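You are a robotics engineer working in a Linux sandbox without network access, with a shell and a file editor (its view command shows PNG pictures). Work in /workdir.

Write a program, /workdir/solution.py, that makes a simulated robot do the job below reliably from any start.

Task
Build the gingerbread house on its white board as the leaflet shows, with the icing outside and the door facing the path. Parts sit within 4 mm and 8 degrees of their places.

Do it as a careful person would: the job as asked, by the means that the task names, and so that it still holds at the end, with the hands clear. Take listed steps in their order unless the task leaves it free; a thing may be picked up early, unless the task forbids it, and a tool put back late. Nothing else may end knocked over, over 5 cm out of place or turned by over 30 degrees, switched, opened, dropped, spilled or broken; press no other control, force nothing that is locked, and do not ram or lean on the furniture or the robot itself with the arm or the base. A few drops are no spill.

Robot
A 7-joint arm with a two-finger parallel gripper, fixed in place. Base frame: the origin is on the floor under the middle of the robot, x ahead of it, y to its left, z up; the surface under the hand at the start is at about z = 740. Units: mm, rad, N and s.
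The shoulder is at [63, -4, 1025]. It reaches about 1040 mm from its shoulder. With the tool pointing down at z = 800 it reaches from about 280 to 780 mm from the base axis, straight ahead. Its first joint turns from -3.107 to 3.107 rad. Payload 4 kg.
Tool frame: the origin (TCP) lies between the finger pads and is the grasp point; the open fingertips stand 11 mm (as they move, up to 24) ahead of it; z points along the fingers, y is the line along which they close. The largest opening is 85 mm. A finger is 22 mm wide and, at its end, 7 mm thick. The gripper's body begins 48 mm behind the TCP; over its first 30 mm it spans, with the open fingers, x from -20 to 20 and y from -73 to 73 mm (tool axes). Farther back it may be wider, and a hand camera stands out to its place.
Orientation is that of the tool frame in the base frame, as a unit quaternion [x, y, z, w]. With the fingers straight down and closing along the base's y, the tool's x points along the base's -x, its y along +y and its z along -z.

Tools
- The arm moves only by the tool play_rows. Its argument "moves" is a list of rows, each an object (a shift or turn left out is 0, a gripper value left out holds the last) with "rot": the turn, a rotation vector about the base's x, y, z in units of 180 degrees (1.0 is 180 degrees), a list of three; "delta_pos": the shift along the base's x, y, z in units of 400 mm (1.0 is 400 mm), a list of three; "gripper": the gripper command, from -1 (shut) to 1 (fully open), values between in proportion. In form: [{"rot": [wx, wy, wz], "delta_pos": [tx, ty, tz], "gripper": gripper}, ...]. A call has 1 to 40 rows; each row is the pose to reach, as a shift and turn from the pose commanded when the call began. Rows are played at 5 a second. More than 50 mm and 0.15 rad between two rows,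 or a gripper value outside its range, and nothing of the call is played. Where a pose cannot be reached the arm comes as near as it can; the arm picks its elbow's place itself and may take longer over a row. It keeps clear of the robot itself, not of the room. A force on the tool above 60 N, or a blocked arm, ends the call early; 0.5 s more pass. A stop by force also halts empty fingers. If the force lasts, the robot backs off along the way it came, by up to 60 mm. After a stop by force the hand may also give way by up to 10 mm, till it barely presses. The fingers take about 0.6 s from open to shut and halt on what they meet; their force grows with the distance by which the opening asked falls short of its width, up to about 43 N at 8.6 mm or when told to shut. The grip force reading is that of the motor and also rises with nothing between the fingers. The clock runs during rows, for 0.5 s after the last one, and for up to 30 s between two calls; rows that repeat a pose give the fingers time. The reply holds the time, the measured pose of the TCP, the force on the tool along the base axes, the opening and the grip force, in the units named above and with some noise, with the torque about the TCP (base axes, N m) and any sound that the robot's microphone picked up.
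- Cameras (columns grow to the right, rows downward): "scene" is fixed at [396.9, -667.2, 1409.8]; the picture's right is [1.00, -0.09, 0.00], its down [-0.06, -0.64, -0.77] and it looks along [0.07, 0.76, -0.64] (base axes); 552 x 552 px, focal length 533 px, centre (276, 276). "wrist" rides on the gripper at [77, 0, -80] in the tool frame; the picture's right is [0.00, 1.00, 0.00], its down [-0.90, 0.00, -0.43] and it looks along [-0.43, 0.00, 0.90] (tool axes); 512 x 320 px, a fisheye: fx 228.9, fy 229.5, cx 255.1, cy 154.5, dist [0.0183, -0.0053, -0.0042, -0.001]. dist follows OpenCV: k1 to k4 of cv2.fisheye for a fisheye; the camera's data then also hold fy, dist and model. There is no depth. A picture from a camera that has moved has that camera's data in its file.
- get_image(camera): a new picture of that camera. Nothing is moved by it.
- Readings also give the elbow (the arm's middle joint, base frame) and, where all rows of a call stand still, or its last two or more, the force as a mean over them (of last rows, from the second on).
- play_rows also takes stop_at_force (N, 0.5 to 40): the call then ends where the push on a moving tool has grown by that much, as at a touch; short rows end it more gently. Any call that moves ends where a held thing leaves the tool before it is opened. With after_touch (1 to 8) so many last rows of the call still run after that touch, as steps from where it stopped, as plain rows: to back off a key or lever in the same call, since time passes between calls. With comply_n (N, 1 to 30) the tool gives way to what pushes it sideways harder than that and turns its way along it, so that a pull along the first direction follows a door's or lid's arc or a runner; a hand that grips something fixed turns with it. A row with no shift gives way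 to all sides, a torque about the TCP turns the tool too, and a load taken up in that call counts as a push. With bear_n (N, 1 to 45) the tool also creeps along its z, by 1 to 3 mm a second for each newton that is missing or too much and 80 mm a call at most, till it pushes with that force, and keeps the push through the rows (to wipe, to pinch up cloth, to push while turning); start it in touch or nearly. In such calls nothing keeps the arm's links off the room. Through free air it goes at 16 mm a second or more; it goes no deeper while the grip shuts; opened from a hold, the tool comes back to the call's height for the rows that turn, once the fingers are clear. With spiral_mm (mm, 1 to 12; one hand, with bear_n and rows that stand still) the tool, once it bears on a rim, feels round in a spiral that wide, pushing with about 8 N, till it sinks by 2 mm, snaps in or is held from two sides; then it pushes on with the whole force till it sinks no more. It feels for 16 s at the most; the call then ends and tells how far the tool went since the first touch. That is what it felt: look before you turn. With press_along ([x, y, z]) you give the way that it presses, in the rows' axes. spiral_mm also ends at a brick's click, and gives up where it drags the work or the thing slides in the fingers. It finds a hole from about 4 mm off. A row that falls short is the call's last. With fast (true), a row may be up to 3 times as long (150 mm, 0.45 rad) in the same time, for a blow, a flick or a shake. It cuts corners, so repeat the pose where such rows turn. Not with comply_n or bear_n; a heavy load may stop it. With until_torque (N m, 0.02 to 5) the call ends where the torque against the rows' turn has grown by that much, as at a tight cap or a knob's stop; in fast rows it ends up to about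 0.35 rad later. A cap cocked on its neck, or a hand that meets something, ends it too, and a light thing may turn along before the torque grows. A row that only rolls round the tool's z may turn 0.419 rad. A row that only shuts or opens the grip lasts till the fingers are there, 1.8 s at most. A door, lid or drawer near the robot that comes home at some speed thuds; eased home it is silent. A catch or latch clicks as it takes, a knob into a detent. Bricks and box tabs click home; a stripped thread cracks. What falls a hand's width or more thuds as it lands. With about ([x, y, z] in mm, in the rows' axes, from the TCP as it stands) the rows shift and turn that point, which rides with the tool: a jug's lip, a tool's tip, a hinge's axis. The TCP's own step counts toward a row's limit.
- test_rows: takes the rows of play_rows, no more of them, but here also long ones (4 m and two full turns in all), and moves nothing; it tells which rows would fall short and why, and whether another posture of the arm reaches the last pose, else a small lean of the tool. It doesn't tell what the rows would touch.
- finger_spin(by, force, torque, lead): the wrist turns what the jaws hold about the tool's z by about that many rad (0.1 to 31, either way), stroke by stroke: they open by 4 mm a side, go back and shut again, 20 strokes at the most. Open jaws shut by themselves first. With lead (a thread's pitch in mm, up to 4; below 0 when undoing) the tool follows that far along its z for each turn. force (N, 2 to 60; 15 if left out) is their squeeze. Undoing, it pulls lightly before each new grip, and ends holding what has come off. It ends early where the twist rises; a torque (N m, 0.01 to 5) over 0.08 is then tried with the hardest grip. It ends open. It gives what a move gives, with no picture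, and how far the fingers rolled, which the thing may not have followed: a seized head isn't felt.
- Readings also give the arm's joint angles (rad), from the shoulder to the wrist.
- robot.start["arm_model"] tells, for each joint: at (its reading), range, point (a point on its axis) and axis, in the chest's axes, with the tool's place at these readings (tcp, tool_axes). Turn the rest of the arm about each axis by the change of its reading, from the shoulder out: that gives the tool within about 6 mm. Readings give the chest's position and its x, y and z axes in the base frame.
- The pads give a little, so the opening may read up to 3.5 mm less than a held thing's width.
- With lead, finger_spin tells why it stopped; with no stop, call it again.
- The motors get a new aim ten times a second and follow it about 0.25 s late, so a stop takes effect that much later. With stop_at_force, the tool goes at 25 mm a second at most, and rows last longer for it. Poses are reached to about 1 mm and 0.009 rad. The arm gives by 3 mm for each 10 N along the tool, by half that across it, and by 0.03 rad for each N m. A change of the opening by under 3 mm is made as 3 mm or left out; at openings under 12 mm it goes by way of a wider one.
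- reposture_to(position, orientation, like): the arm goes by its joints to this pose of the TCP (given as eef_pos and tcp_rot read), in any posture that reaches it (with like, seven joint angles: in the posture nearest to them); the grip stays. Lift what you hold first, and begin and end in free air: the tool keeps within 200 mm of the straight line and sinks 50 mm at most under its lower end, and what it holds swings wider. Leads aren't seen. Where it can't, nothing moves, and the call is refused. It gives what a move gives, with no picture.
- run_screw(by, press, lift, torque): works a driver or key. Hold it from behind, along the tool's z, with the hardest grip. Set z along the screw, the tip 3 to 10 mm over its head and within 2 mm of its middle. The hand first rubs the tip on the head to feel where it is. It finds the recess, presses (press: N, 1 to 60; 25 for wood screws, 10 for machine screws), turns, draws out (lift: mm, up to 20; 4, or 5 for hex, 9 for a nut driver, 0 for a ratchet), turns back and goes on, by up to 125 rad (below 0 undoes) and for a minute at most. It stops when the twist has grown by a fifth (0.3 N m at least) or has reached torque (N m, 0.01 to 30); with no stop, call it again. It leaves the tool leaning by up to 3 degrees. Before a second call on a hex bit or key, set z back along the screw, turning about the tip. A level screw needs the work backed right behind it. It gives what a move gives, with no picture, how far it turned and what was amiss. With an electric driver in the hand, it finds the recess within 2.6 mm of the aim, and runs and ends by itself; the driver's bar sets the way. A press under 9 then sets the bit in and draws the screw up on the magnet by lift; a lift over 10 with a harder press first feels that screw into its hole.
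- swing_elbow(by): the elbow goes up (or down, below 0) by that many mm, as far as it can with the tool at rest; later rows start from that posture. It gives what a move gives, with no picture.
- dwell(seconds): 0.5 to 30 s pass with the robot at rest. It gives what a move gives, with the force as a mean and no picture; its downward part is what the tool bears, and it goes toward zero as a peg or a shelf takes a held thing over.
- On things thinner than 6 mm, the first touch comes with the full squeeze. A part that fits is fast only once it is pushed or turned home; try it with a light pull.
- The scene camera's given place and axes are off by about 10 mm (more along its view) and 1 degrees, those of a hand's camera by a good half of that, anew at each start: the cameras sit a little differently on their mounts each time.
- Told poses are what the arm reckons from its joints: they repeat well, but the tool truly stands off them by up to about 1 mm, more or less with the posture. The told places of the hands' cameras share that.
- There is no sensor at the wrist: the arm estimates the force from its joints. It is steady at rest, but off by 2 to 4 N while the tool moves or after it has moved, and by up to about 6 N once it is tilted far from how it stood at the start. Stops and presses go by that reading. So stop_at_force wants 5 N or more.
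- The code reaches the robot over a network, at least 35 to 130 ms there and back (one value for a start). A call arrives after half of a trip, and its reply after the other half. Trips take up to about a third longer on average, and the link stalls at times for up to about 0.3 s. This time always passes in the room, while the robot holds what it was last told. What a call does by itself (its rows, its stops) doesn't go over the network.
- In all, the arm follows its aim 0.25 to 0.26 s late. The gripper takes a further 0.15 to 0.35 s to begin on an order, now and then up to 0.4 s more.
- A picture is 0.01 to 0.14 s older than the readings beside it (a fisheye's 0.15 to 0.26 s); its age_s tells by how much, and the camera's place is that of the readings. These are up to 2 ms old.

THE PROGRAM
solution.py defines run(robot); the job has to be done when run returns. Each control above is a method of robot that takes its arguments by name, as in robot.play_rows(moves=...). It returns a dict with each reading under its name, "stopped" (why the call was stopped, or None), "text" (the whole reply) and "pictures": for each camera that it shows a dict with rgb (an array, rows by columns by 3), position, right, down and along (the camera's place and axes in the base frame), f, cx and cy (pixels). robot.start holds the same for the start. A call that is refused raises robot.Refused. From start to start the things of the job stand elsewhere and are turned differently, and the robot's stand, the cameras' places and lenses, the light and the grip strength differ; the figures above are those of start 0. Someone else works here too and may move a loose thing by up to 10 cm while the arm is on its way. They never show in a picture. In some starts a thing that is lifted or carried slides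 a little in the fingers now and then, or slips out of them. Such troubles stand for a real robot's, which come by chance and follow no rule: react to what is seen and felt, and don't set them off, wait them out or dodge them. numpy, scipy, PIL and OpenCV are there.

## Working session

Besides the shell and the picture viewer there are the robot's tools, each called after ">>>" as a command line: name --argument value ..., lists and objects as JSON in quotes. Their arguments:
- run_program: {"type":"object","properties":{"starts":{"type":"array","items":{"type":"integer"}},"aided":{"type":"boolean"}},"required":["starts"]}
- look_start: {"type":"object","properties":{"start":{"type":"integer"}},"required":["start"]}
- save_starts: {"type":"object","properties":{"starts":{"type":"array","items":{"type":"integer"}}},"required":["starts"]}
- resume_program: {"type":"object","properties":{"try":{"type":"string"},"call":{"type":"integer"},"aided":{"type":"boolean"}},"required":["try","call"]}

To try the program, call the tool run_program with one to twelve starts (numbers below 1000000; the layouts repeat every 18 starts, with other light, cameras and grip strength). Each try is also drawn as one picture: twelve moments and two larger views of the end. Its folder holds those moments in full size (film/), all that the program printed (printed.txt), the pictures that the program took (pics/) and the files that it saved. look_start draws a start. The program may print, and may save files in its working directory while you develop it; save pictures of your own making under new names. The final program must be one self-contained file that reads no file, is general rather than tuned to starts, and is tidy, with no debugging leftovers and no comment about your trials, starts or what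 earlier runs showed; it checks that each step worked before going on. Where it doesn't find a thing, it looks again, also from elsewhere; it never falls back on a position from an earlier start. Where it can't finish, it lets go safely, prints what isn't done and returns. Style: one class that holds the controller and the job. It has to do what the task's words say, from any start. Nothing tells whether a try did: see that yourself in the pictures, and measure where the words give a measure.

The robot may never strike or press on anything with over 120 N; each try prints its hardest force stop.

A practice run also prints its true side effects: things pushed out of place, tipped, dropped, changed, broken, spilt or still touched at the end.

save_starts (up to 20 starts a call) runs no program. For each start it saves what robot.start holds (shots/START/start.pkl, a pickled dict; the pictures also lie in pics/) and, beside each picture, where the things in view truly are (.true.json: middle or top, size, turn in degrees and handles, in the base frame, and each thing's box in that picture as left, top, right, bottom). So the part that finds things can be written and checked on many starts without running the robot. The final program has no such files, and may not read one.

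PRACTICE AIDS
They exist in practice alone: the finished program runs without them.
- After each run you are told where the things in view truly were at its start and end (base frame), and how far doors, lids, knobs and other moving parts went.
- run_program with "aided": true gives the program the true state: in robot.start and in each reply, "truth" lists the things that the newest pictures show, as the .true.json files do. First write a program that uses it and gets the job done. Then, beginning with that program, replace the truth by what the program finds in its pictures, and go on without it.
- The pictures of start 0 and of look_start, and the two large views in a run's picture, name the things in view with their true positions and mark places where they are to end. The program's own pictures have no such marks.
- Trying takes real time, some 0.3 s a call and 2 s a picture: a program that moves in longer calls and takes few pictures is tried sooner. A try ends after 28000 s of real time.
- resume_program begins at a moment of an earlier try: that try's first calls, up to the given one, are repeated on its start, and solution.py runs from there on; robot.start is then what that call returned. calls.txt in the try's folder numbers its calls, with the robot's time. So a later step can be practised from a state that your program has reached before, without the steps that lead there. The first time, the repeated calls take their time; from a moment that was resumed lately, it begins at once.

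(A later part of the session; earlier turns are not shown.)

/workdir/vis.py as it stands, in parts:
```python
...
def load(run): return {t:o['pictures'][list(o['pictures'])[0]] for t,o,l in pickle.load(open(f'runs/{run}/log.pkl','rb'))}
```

View /workdir/v/a.png

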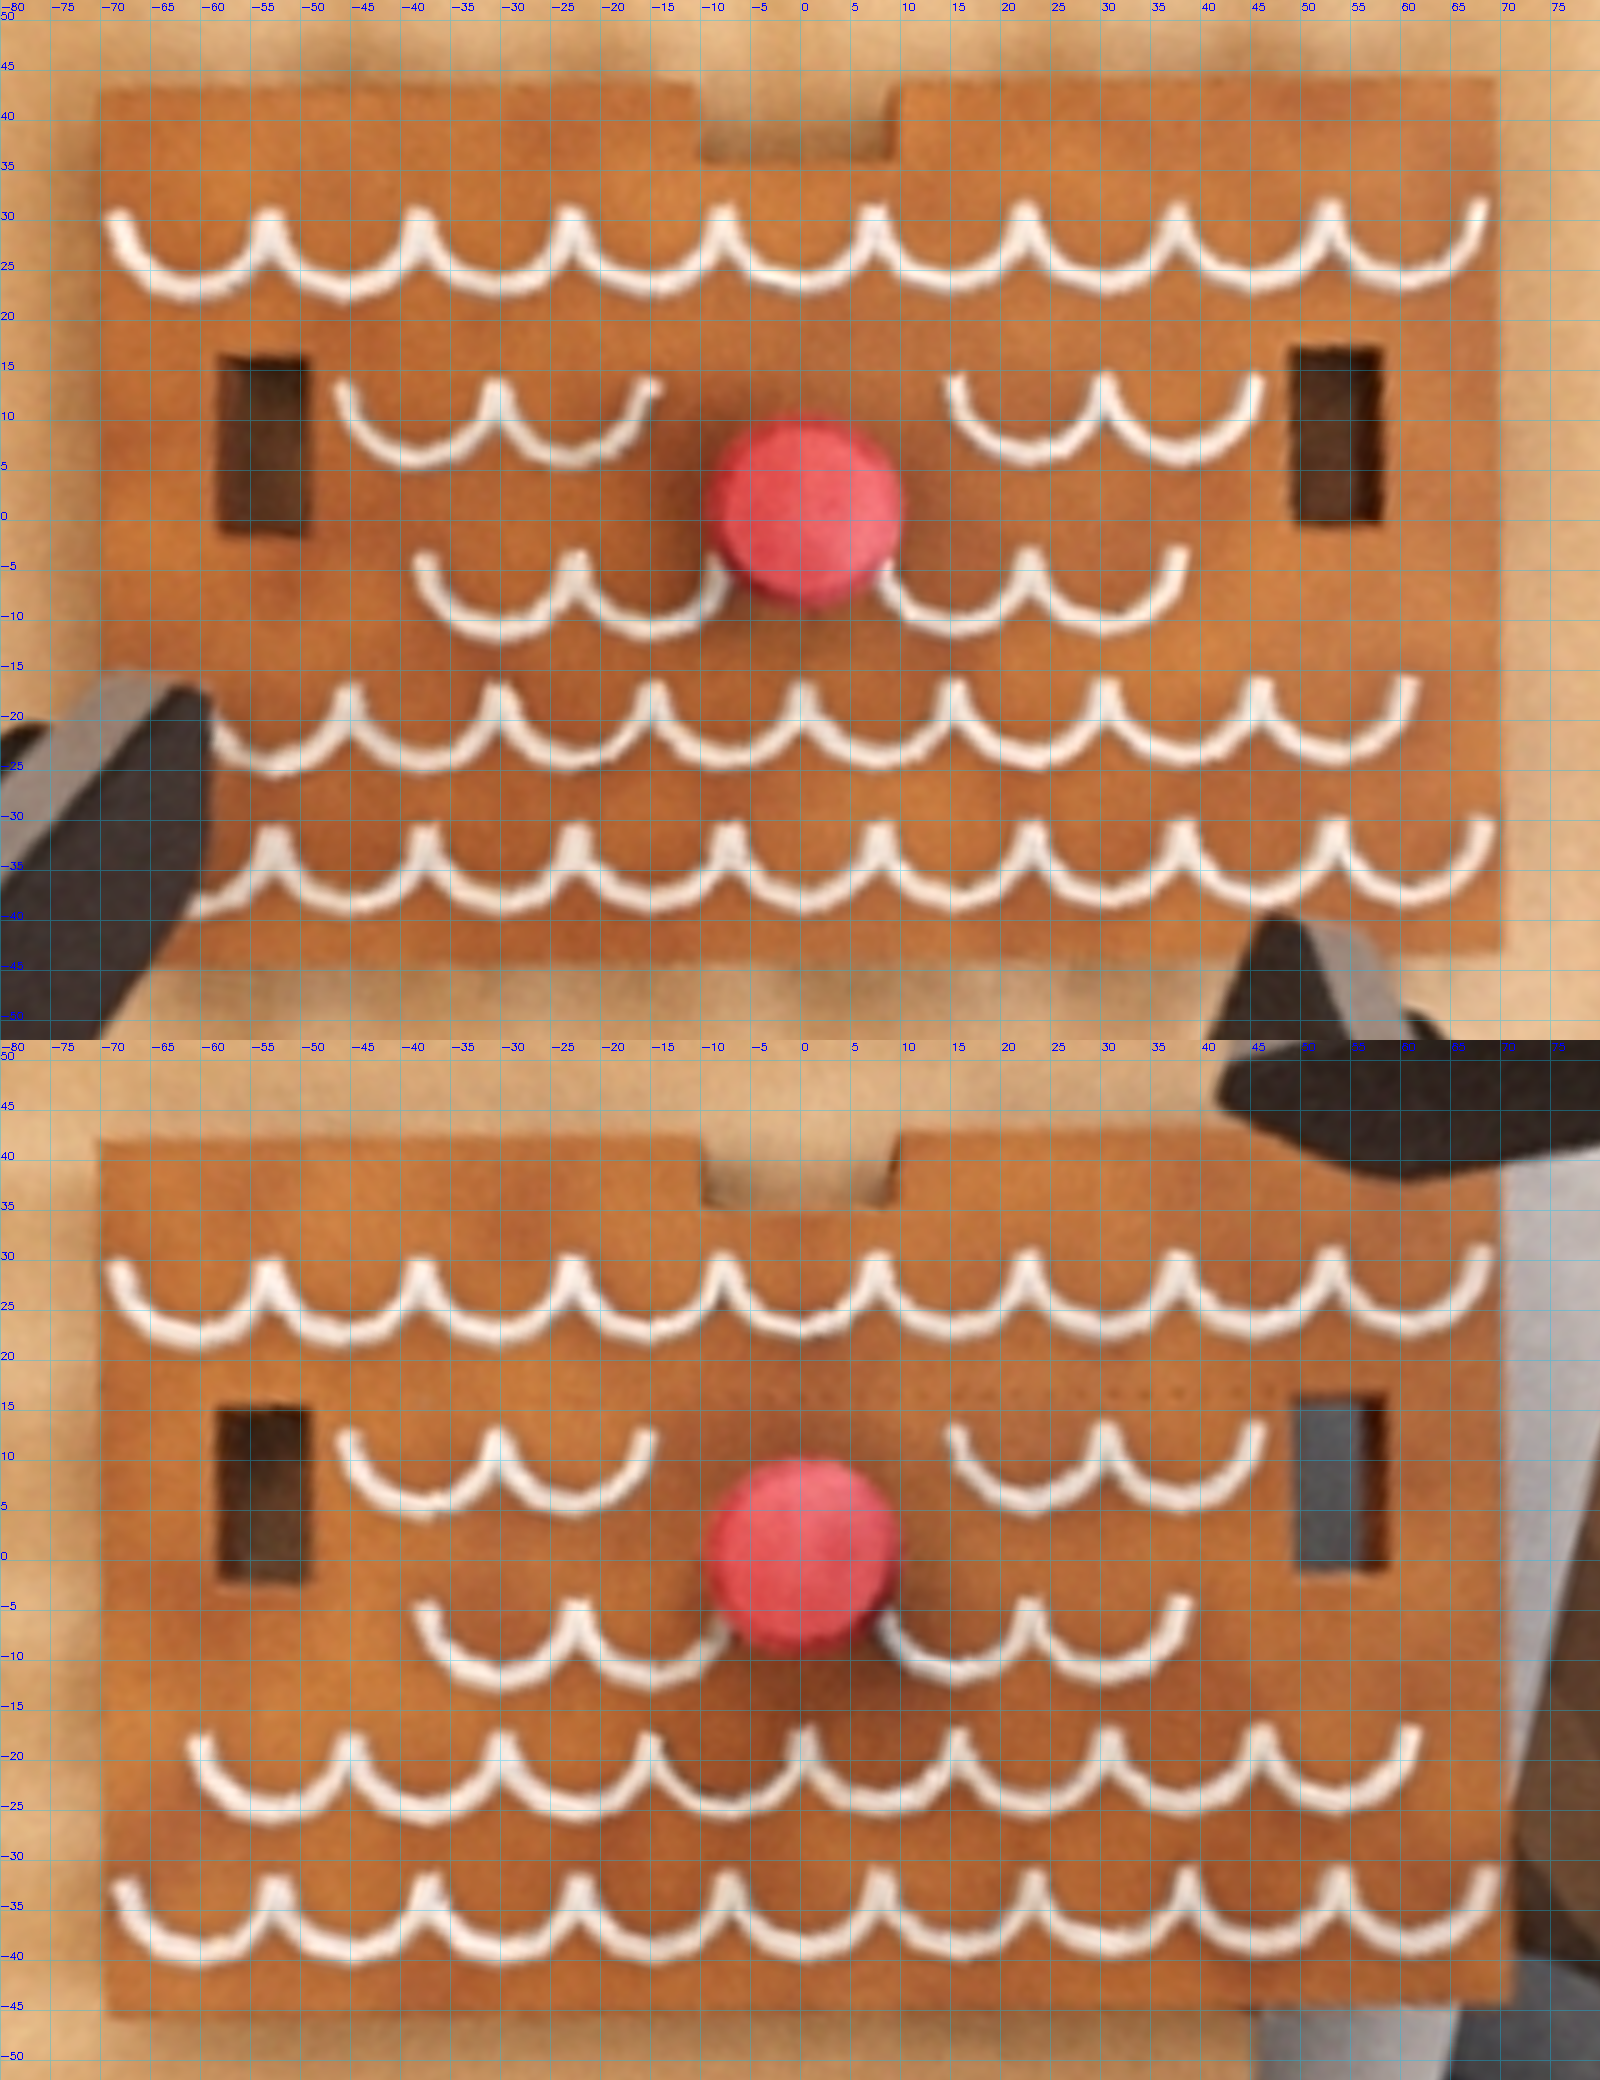

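```bash
cd /workdir; ls; cat explib.py; cat vis.py; cat ba.py; cat sheet.py
```

```text
ba.py
explib.py
he14.npy
m1.py
m2.py
m3.py
pics
runs
sheet.py
shots
solution.py
start0
v
vis.py
import numpy as np, pickle
from scipy.spatial.transform import Rotation as Ro
def Rz(a): return Ro.from_euler('z',a,degrees=True).as_matrix()
def Ry(a): return Ro.from_euler('y',a,degrees=True).as_matrix()
def Rx(a): return Ro.from_euler('x',a,degrees=True).as_matrix()
DOWN=np.diag([-1.,1,-1])
CAM=np.array([77.,0,-80]); AL=np.array([-0.431,0,0.902])
np.set_printoptions(suppress=True,linewidth=200)
class C:
    def __init__(s,robot):
        s.r=robot; s.last=robot.start
        s.p=np.array(s.last['eef_pos']); s.R=Ro.from_quat(s.last['tcp_rot']).as_matrix(); s.g=1.0; s.log=[]
        s.m=robot.start.get('arm_model')
    def fk(s,q):
        m=s.m; R=np.eye(3); t=np.array([0,0,1024.7]); ax=[];pt=[]
        for i in range(7):
            a=np.array(m['axis'][i]);a/=np.linalg.norm(a);p=np.array(m['point'][i])
            ax.append(R@a);pt.append(R@p+t)
            Q=Ro.from_rotvec(a*(q[i]-m['at'][i])).as_matrix()
            t=t+R@(p-Q@p);R=R@Q
        return R@np.array(m['tcp'])+t,R@np.array(m['tool_axes']).T,np.array(ax),np.array(pt)
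    def ik(s,p,R):
        from scipy.optimize import least_squares
        lo,hi=np.array(s.m['range']).T
        best=None
        for j7 in (-2.5,0,2.5):
            az=-np.arctan2(p[1],p[0]-60)
            def f(q):
                pp,RR,_,_=s.fk(q)
                return np.r_[pp-p,300*Ro.from_matrix(RR@R.T).as_rotvec(),0.3*q[2],0.5*np.maximum(0,abs(q[6])-2.7)*10]
            r=least_squares(f,[-az*np.sign(s.m['axis'][0][2]),0.6,0,1.3,0,1.2,j7],bounds=(lo+0.05,hi-0.05))
            if best is None or r.cost<best.cost: best=r
        return best.x,np.abs(best.fun[:6]).max()
    def rep(s,p,R):
        p=np.array(p,float); q,e=s.ik(p,R)
        t0=s.last['clock']
        s.last=s.r.reposture_to(position=list(p),orientation=list(Ro.from_matrix(R).as_quat()),like=list(q))
        s.p,s.R=p,R
        print('rep',q.round(3),round(e,2),end=' '); s.say()
    def say(s):
        e=np.array(s.last['eef_pos'])-s.p
        print(s.p.round(1),'err',e.round(1),np.round(Ro.from_matrix(Ro.from_quat(s.last['tcp_rot']).as_matrix()@s.R.T).as_rotvec(),4),s.last['stopped'],s.last['clock'],s.last['joint angles'],s.last['force'],s.last['finger_gap'],s.last['gripper_force'],'fk',(s.fk(s.last['joint angles'])[0]-s.last['eef_pos']).round(1))
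    def go(s,p,R=None,g=None,step=40,hold=1,**kw):
        p=np.array(p,float)
        if R is None: R=s.R
        if g is not None: s.g=g
        w=Ro.from_matrix(R@s.R.T).as_rotvec(); d=p-s.p
        n=int(max(np.linalg.norm(d)/step,np.linalg.norm(w)/0.13))+1
        rows=[dict(rot=list(w*k/n/np.pi),delta_pos=list(d*k/n/400),gripper=s.g) for k in list(range(1,n+1))+[n]*hold]
        s.last=s.r.play_rows(moves=rows,**kw)
        s.p,s.R=p,R
        print('go',end=' '); s.say()
        if s.last['stopped'] or np.linalg.norm(s.last['eef_pos']-s.p)>4 or (Ro.from_quat(s.last['tcp_rot'])*Ro.from_matrix(s.R.T)).magnitude()>.03:
            print('RESYNC',s.last['text'].replace('\n',' | '))
            s.p=np.array(s.last['eef_pos']); s.R=Ro.from_quat(s.last['tcp_rot']).as_matrix()
    def grip(s,w,hold=5): s.go(s.p,g=-1+2*w/85,hold=hold)
    def pic(s,tag,cam='wrist'):
        o=s.r.get_image(camera=cam); s.log.append((tag,o,s.last)); return o
    def vp(s,target,dist,R): return np.array(target)-R@AL*dist-R@CAM
    def view(s,tag,target,dist,R):
        s.go(s.vp(target,dist,R),R,hold=2); return s.pic(tag)
    def save(s): pickle.dump(s.log,open('log.pkl','wb'))
import numpy as np, cv2, pickle
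from scipy.spatial.transform import Rotation as Ro
from scipy.optimize import least_squares
from scipy.ndimage import map_coordinates
from explib import Rz,Ry,Rx
def cam(p,he=np.zeros(6)):
    R=np.array([p['right'],p['down'],p['along']]).T
    u,_,v=np.linalg.svd(R);R=u@v
    t=np.array(p['position'])+R@he[:3]
    return R@Ro.from_rotvec(he[3:6]).as_matrix(),t
def proj(p,X,he=np.zeros(6)):
    R,t=cam(p,he); c=(X-t)@R
    if 'dist' in p:
        r=np.hypot(c[...,0],c[...,1])+1e-9; th=np.arctan2(r,c[...,2]); k=p['dist']; t2=th*th
        d=th*(1+t2*(k[0]+t2*(k[1]+t2*(k[2]+t2*k[3]))))/r
        s=1+(he[6] if len(he)>6 else 0); o=he[7:9] if len(he)>7 else (0,0)
        return np.stack([p['f']*s*d*c[...,0]+p['cx']+o[0],p['fy']*s*d*c[...,1]+p['cy']+o[1]],-1)
    return np.stack([p['f']*c[...,0]/c[...,2]+p['cx'],p['f']*c[...,1]/c[...,2]+p['cy']],-1)
def rect(p,o,ex,ey,xr,yr,s,he=np.zeros(6),grid=10):
    xs=np.arange(xr[0],xr[1],1/s); ys=np.arange(yr[1],yr[0],-1/s)
    X=o+xs[None,:,None]*ex+ys[:,None,None]*ey
    uv=proj(p,X,he).astype(np.float32)
    im=cv2.remap(p['rgb'][...,::-1],uv[...,0],uv[...,1],cv2.INTER_CUBIC)
    if grid:
        ov=im.copy()
        for x in np.arange(np.ceil(xr[0]/grid)*grid,xr[1],grid):
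            c=int(round((x-xr[0])*s)); cv2.line(ov,(c,0),(c,im.shape[0]),(255,200,0),1); cv2.putText(im,str(int(x)),(c+1,10),0,.35,(255,0,0));cv2.putText(ov,str(int(x)),(c+1,10),0,.35,(255,0,0))
        for y in np.arange(np.ceil(yr[0]/grid)*grid,yr[1],grid):
            c=int(round((yr[1]-y)*s)); cv2.line(ov,(0,c),(im.shape[1],c),(255,200,0),1); cv2.putText(im,str(int(y)),(0,c-1),0,.35,(255,0,0));cv2.putText(ov,str(int(y)),(0,c-1),0,.35,(255,0,0))
        im=cv2.addWeighted(im,.65,ov,.35,0)
    return im
def load(run): return {t:o['pictures'][list(o['pictures'])[0]] for t,o,l in pickle.load(open(f'runs/{run}/log.pkl','rb'))}
from vis import *
import sys
def geom(g):
    yc,dg,dw,lg,lw,w,tx,ty,tl,hx,hy,hr,s0,ds,sa,sb,bx,by=g
    P=[];N=[];K=[]
    def rc(cx,cy,a,b,k,m=1.5):
        for sx in(-1,1):
            for t in np.linspace(-1,1,max(2,int(g0b(a,b,k)[1]/2.5))): P.append((cx+sx*a/2,cy+t*(b/2-m),0));N.append((sx,0,0));K.append(k)
            for t in np.linspace(-1,1,max(2,int(g0b(a,b,k)[0]/2.5))): P.append((cx+t*(a/2-m),cy+sx*b/2,0));N.append((0,sx,0));K.append(k)
    def g0b(a,b,k): return {0:(60,10),1:(10,48),2:(17,10),5:(100,80)}[k]
    def el(cx,cy,a,b,k):
        for t in np.arange(16)*np.pi/8: P.append((cx+a*np.cos(t),cy+b*np.sin(t),0 if k==3 else .3));n=np.array([np.cos(t)/a,np.sin(t)/b,0]);N.append(n/np.linalg.norm(n));K.append(k)
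    for s in(-1,1):
        rc(0,yc+s*dg,lg,w,0);rc(s*dw,yc,w,lw,1);rc(s*tx,ty,tl,w,2);el(s*hx,hy,hr,hr,3)
    for i in range(3): el(0,s0-i*ds,sa,sb,4)
    rc(0,0,bx,by,5,5)
    return np.array(P),np.array(N),np.array(K)
g0=np.array([18,52.5,51.5,60.5,48.5,7.8,98,-54,16.8,36,-79,5.2,-52,18,11,7,260,200])
def world(P,b): return P@(Rz(b[3])).T+b[:3]
def measure(p,X,Nw,K,he,rng):
    uv=proj(p,X,he); T=np.cross(Nw,[0,0,1]); t=proj(p,X+T*.1,he)-uv; t/=np.linalg.norm(t,axis=1)[:,None]
    n=np.c_[t[:,1],-t[:,0]]; n*=np.sign(((proj(p,X+Nw*.1,he)-uv)*n).sum(1))[:,None]
    im=p['rgb'].astype(float); im=im[...,2]
    im=(im/255)**GAM
    s=np.arange(-rng-1,rng+1.01,.25); q=uv[:,None]+n[:,None]*s[None,:,None]
    v=map_coordinates(im,[q[...,1],q[...,0]],order=3,mode='nearest')
    from scipy.ndimage import gaussian_filter1d
    d=gaussian_filter1d(v,2.5,axis=1,order=1)*4; d[K==5]*=-1
    i=d[:,4:-4].argmax(1)+4; r=np.arange(len(i)); a,b,c=d[r,i-1],d[r,i],d[r,i+1]
    off=s[i]+.25*.5*(a-c)/(a-2*b+c-1e-12)
    ok=(b>0.03)&(i>4)&(i<len(s)-5)&(uv[:,0]>5)&(uv[:,0]<506)&(uv[:,1]>5)&(uv[:,1]<315)&(np.hypot(uv[:,0]-255,uv[:,1]-155)<245)
    ok&=~((uv[:,1]>190)&(np.abs(np.abs(uv[:,0]-255)-130)<65))&(uv[:,1]<305)
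    return uv+n*off[:,None],n,ok
GAM=float(sys.argv[1]) if len(sys.argv)>1 else 1
if __name__=='__main__':
  L=load('004_start14')
  keys=[k for k in L if k[0]=='B']
  x=np.r_[np.zeros(9),532,-1,760,87,586,43,760,86,g0]
  def un(x,k): return x[:9],(x[13:17] if 'c' in k else x[9:13]),x[17:]
  for it,rng in enumerate([8,6,4,3,2,2,2]):
    M=[]
    for k in keys:
        he,b,g=un(x,k);P,N,K=geom(g)
        M.append(measure(L[k],world(P,b),N@Rz(b[3]).T,K,he,rng))
    free=np.ones(len(x),bool)
    if it<4: free[17:]=False; free[6:9]=False
    if len(sys.argv)<3: free[6:9]=False
    def res(z,split=False):
        y=x.copy();y[free]=z;P,N,K=geom(y[17:]);o=[]
        for k,(m,n,ok) in zip(keys,M):
            he,b,g=un(y,k); o.append(((proj(L[k],world(P,b),he)-m)*n).sum(1)[ok])
        return o if split else np.concatenate(o)
    r=least_squares(res,x[free],loss='soft_l1',f_scale=.3,x_scale='jac');x[free]=r.x
    print(it,np.median(np.abs(r.fun)),len(r.fun))
  np.set_printoptions(suppress=True,precision=3,linewidth=150)
  print(x[:3],np.degrees(x[3:6]),x[6:9]);print(x[9:17]);print(x[17:])
  print([round(np.median(np.abs(o)),2) for o in res(r.x,True)])
  np.save('he14.npy',x[:6])
  # per view board pose
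  P,N,K=geom(x[17:])
  for k,(m,n,ok) in zip(keys,M):
    he,b,g=un(x,k)
    rr=least_squares(lambda d:((proj(L[k],world(P,b+d),he)-m)*n).sum(1)[ok],np.zeros(4),loss='soft_l1',f_scale=.3)
    print(k,rr.x,np.median(np.abs(rr.fun)).round(3))
import pickle,cv2,numpy as np,sys
L=pickle.load(open(f'runs/{sys.argv[1]}/log.pkl','rb'))
pat=sys.argv[2] if len(sys.argv)>2 else ''
nc=int(sys.argv[3]) if len(sys.argv)>3 else 4
sc=float(sys.argv[4]) if len(sys.argv)>4 else 1
import re
ims=[]
for t,o,l in L:
    if not re.search(pat,t): continue
    im=list(o['pictures'].values())[0]['rgb'][...,::-1].copy()
    im=cv2.resize(im,None,fx=sc,fy=sc,interpolation=cv2.INTER_CUBIC); cv2.putText(im,t,(5,20),0,.7,(0,255,255),2); ims.append(im)
H=max(i.shape[0] for i in ims);W=max(i.shape[1] for i in ims)
ims=[np.pad(i,((0,H-i.shape[0]),(0,W-i.shape[1]),(0,0))) for i in ims]
while len(ims)%nc: ims.append(ims[0]*0)
cv2.imwrite('v/a.png',np.vstack([np.hstack(ims[i:i+nc]) for i in range(0,len(ims),nc)]))
```

View /workdir/start0/pics/000_scene.png

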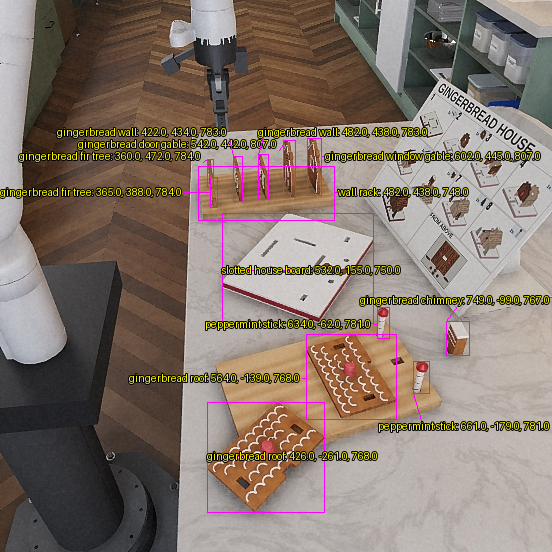

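View /workdir/start0/pics/000_wrist.png

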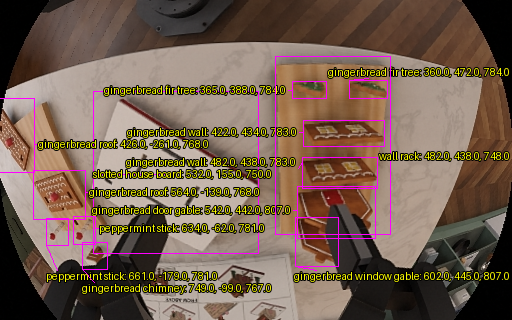

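```bash
cd /workdir; cat > lay.py <<'E'
import json,glob,pickle,numpy as np,cv2
ims=[]
for s in range(18):
    T={}
    seen=[]
    for f in sorted(glob.glob(f'shots/{s}/pics/*.true.json')):
        d=json.load(open(f))
        d=d if isinstance(d,list) else d.get('things',d)
        for t in d:
            k=(t['name'],tuple(t['centre']))
            if k not in seen: seen.append(k); T.setdefault(t['name'],[]).append(t)
    st=pickle.load(open(f'shots/{s}/start.pkl','rb'))
    print(s,st['eef_pos'],st['chest position'])
    print('   ',' | '.join(f"{n.replace('gingerbread ','')[:9]} "+' '.join(f"({t['centre'][0]:.0f},{t['centre'][1]:.0f},{t['centre'][2]:.0f};{t['yaw']:.0f}"+(f" T{t['tilt']:.0f}" if t.get('tilt',0)>2 else '')+")" for t in v) for n,v in sorted(T.items())))
    ims.append(cv2.resize(st['pictures']['scene']['rgb'][...,::-1],(368,368),interpolation=cv2.INTER_AREA))
cv2.imwrite('v/a.png',np.vstack([np.hstack(ims[i:i+6]) for i in range(0,18,6)]))
E
python lay.py; python -c "
import pickle;st=pickle.load(open('/workdir/shots/0/start.pkl','rb'));print(st.keys());print(st['arm_model']);print(st['text'])"
```

```text
0 [397.6, 308.5, 993.5] [0.0, -0.1, 1024.7]
    chimney (749,-99,767;-90) | door gabl (542,442,807;-86) | fir tree (360,472,784;-86) (365,388,784;-86) | roof (564,-139,768;-77) (426,-261,768;-138) | wall (482,438,783;-86) (422,434,783;-86) | window ga (602,445,807;-86) | peppermin (634,-62,781;-77) (661,-179,781;-77) | slotted h (532,155,750;55) | wall rack (482,438,748;-86)
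1 [452.3, -80.0, 1078.4] [-0.1, -0.2, 1024.7]
    chimney (815,-86,767;-42) | door gabl (603,448,807;-84) | fir tree (420,471,784;-84) (429,387,784;-84) | roof (584,-200,768;86) (439,-169,768;-165) | wall (544,441,783;-84) (484,435,783;-84) | window ga (663,454,807;-84) | peppermin (669,-60,781;-87) (675,-180,781;-87) | roof rack (547,-127,748;-87) | slotted h (508,170,750;103)
2 [257.6, 380.9, 1033.4] [0.1, -0.1, 1024.8]
    chimney (706,-93,767;-179) | door gabl (555,425,807;-76) | fir tree (370,422,784;-76) (391,341,784;-76) | roof (552,-197,768;78) (374,-163,768;-103) | wall (497,410,783;-76) (439,396,783;-76) | window ga (613,439,807;-76) | peppermin (642,-143,781;-88) (646,-263,781;-88) | slotted h (604,119,750;-74) | wall rack (497,410,748;-76)
3 [459.5, 25.6, 1083.1] [0.2, 0.0, 1024.8]
    chimney (784,-106,767;-81) | door gabl (659,411,807;-83) | fir tree (475,430,784;-83) (486,346,784;-83) | roof (627,-164,768;-95) (476,-152,768;150) | wall (600,403,783;-83) (540,395,783;-83) | window ga (719,418,807;-83) | peppermin (717,-111,781;-95) (707,-231,781;-95) | roof rack (587,-161,748;-95) | slotted h (647,104,750;93)
4 [452.5, 301.6, 1059.4] [-0.1, 0.0, 1024.7]
    chimney (766,-111,767;-83) | door gabl (629,373,807;-82) | fir tree (445,390,784;-82) (457,306,784;-82) | roof (598,-236,768;-91) (441,-321,768;-1) | wall (570,365,783;-82) (511,356,783;-82) | window ga (689,382,807;-82) | peppermin (684,-177,781;-91) (682,-297,781;-91) | slotted h (548,51,750;-100) | wall rack (570,365,748;-82)
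5 [471.9, 77.1, 1020.2] [-0.0, -0.0, 1024.8]
    chimney (805,-61,767;159) | door gabl (671,466,807;-76) | fir tree (486,463,784;-76) (506,381,784;-76) | roof (645,-132,768;-88) (494,-180,768;-63) | wall (612,451,783;-76) (554,437,783;-76) | window ga (729,480,807;-76) | peppermin (728,-69,781;-88) (732,-189,781;-88) | roof rack (605,-133,748;-88) | slotted h (640,149,750;33)
6 [400.8, -224.8, 1092.6] [0.1, -0.1, 1024.8]
    chimney (781,-188,767;-11) | door gabl (580,358,807;-79) | fir tree (395,364,784;-79) (412,282,784;-79) | roof (573,-258,768;-87) (427,-283,768;-27) | wall (521,346,783;-79) (462,335,783;-79) | window ga (639,370,807;-79) | peppermin (655,-193,781;-87) (662,-313,781;-87) | roof rack (533,-260,748;-87) | slotted h (508,28,750;19)
7 [481.6, -151.1, 1002.4] [-0.3, -0.1, 1024.8]
    chimney (725,-120,767;119) | door gabl (602,360,807;-89) | fir tree (421,398,784;-89) (423,314,784;-89) | roof (585,-116,768;-93) (460,-109,768;-93) | wall (542,359,783;-89) (482,358,783;-89) | window ga (662,362,807;-89) | peppermin (673,-62,781;-93) (666,-182,781;-93) | roof rack (545,-114,748;-93) | slotted h (537,122,750;-7)
8 [491.7, -231.9, 1016.3] [-0.0, -0.0, 1024.8]
    chimney (775,-76,767;118) | door gabl (668,328,807;-101) | fir tree (499,404,784;-101) (484,321,784;-101) | roof (679,-262,768;-82) (535,-261,768;-28) | wall (609,340,783;-101) (550,351,783;-101) | window ga (727,317,807;-101) | peppermin (755,-191,781;-82) (771,-310,781;-82) | roof rack (639,-268,748;-82) | slotted h (617,65,750;82)
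9 [439.8, 319.4, 1047.8] [-0.0, -0.0, 1024.7]
    chimney (885,-223,767;-138) | door gabl (671,280,807;-90) | fir tree (491,323,784;-90) (491,239,784;-90) | roof (653,-213,768;-93) (510,-240,768;86) | wall (611,280,783;-90) (551,281,783;-90) | window ga (731,280,807;-90) | peppermin (741,-157,781;-93) (735,-277,781;-93) | slotted h (659,48,750;-13) | wall rack (611,280,748;-90)
10 [540.2, 58.6, 996.4] [0.3, -0.0, 1024.7]
    chimney (749,-77,767;-95) | door gabl (615,396,807;-101) | fir tree (447,472,784;-101) (430,390,784;-101) | roof (594,-193,768;-91) (444,-196,768;-26) | wall (556,407,783;-101) (498,419,783;-101) | window ga (674,384,807;-101) | leaflet (885,202,873;-94) | peppermin (680,-134,781;-91) (678,-254,781;-91) | roof rack (554,-192,748;-91) | slotted h (534,77,750;-5) | wall rack (556,407,748;-101)
11 [500.3, 57.8, 992.1] [0.1, -0.1, 1024.7]
    chimney (702,-145,767;5) | door gabl (573,408,807;-95) | fir tree (398,466,784;-95) (390,382,784;-95) | roof (523,-257,768;-81) (391,-254,768;-55) | wall (513,413,783;-95) (454,419,783;-95) | window ga (633,403,807;-95) | leaflet (829,201,873;-95) | peppermin (612,-122,781;-83) (628,-241,781;-83) | roof rack (496,-197,748;-83) | slotted h (509,105,750;105) | wall rack (513,413,748;-95)
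12 [429.2, 164.5, 1090.1] [0.1, -0.1, 1024.9]
    chimney (832,-93,767;15) | door gabl (644,438,807;-84) | fir tree (460,460,784;-84) (469,377,784;-84) | roof (663,-124,768;-87) (538,-131,768;-87) | wall (584,432,783;-84) (524,425,783;-84) | window ga (703,445,807;-84) | peppermin (745,-60,781;-87) (751,-180,781;-87) | slotted h (682,125,750;166)
13 [426.4, 96.7, 1069.1] [0.1, 0.1, 1024.8]
    chimney (766,-171,767;125) | door gabl (534,366,807;-88) | fir tree (353,402,784;-88) (356,318,784;-88) | roof (561,-144,768;-98) (420,-112,768;6) | wall (474,364,783;-88) (414,362,783;-88) | window ga (594,368,807;-88) | peppermin (653,-95,781;-98) (637,-214,781;-98) | roof rack (521,-139,748;-98) | slotted h (586,123,750;-9) | wall rack (474,364,748;-88)
14 [543.1, -21.8, 997.3] [0.0, 0.1, 1024.6]
    chimney (693,-148,767;-53) | door gabl (599,307,807;-78) | fir tree (414,309,784;-78) (432,227,784;-78) | roof (581,-307,768;-78) (443,-339,768;-166) | wall (540,294,783;-78) (482,281,783;-78) | window ga (658,320,807;-78) | leaflet (867,-15,873;-98) | peppermin (651,-231,781;-78) (677,-348,781;-78) | roof rack (542,-316,748;-78) | slotted h (532,-1,750;87) | wall rack (540,294,748;-78)
15 [407.3, 147.0, 1082.3] [-0.0, -0.1, 1024.8]
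    chimney (833,-188,767;59) | door gabl (661,266,807;-117) | fir tree (519,384,784;-117) (481,309,784;-117) | roof (655,-230,768;-91) (498,-293,768;55) | wall (607,292,783;-117) (553,319,783;-117) | window ga (714,239,807;-117) | peppermin (741,-172,781;-91) (738,-292,781;-91) | slotted h (654,-10,750;-3) | wall rack (607,292,748;-117)
16 [472.0, 164.9, 1031.3] [-0.1, -0.0, 1024.9]
    chimney (822,-210,767;117) | door gabl (672,334,807;-80) | fir tree (488,345,784;-80) (502,262,784;-80) | roof (648,-261,768;-79) (526,-369,768;-31) | wall (613,324,783;-80) (554,314,783;-80) | window ga (732,344,807;-80) | peppermin (721,-186,781;-79) (743,-304,781;-79) | slotted h (636,-6,750;-165) | wall rack (613,324,748;-80)
17 [520.3, -157.5, 1032.2] [-0.1, 0.1, 1025.0]
    chimney (789,-42,767;155) | door gabl (680,375,807;-90) | fir tree (500,417,784;-90) (500,333,784;-90) | roof (616,-282,766;76 T11) (463,-252,768;-152) | wall (620,375,783;-90) (560,375,783;-90) | window ga (740,375,807;-90) | peppermin (705,-124,781;-91) (702,-244,781;-91) | roof rack (579,-180,748;-91) | slotted h (602,110,750;-107)
dict_keys(['stopped', 'text', 'clock', 'eef_pos', 'tcp_rot', 'force', 'ft_torque', 'finger_gap', 'gripper_force', 'joint angles', 'elbow', 'chest position', 'chest axes', 'pictures', 'arm_model'])
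{'at': [0.63879, 0.40492, -0.14434, 1.52559, 0.06039, 1.2158, 2.34852], 'range': [[-3.05433, 3.05433], [-2.19911, 2.19911], [-3.05433, 3.05433], [0.03491, 2.53073], [-3.05433, 3.05433], [-2.04204, 2.04204], [-3.05433, 3.05433]], 'point': [[60.0, 0.0, -128.4], [63.2, -4.3, 0.0], [133.5, 40.0, 193.4], [195.6, 93.9, 387.1], [328.3, 237.7, 315.0], [397.9, 308.6, 278.1], [397.7, 308.7, 110.7]], 'axis': [[0.0, 0.0, 1.0], [-0.5962, 0.8028, 0.0], [-0.3162, -0.2349, -0.9192], [-0.6962, 0.7156, 0.0567], [-0.6581, -0.6678, 0.3479], [-0.7122, 0.7019, 0.0002], [0.0004, 0.0001, 1.0]], 'slides': [False, False, False, False, False, False, False], 'tcp': [397.7, 308.6, -31.4], 'tool_axes': [[-1.0, 0.0004, 0.0004], [0.0004, 1.0, -0.0001], [-0.0004, -0.0001, -1.0]]}
clock: 0.0
eef_pos: [397.6, 308.5, 993.5]
tcp_rot: [0.0, 1.0, 0.0, 0.0]
force: [0.0, 0.0, 0.0]
ft_torque: [0.0, 0.0, 0.0]
finger_gap: 85.0
gripper_force: 0.0
joint angles: [0.639, 0.405, -0.145, 1.525, 0.061, 1.216, 2.349]
elbow: [196.1, 94.1, 1412.0]
chest position: [0.0, -0.1, 1024.7]
chest axes: [[1.0, 0.0, 0.0], [0.0, 1.0, 0.0], [0.0, 0.0, 1.0]]
```

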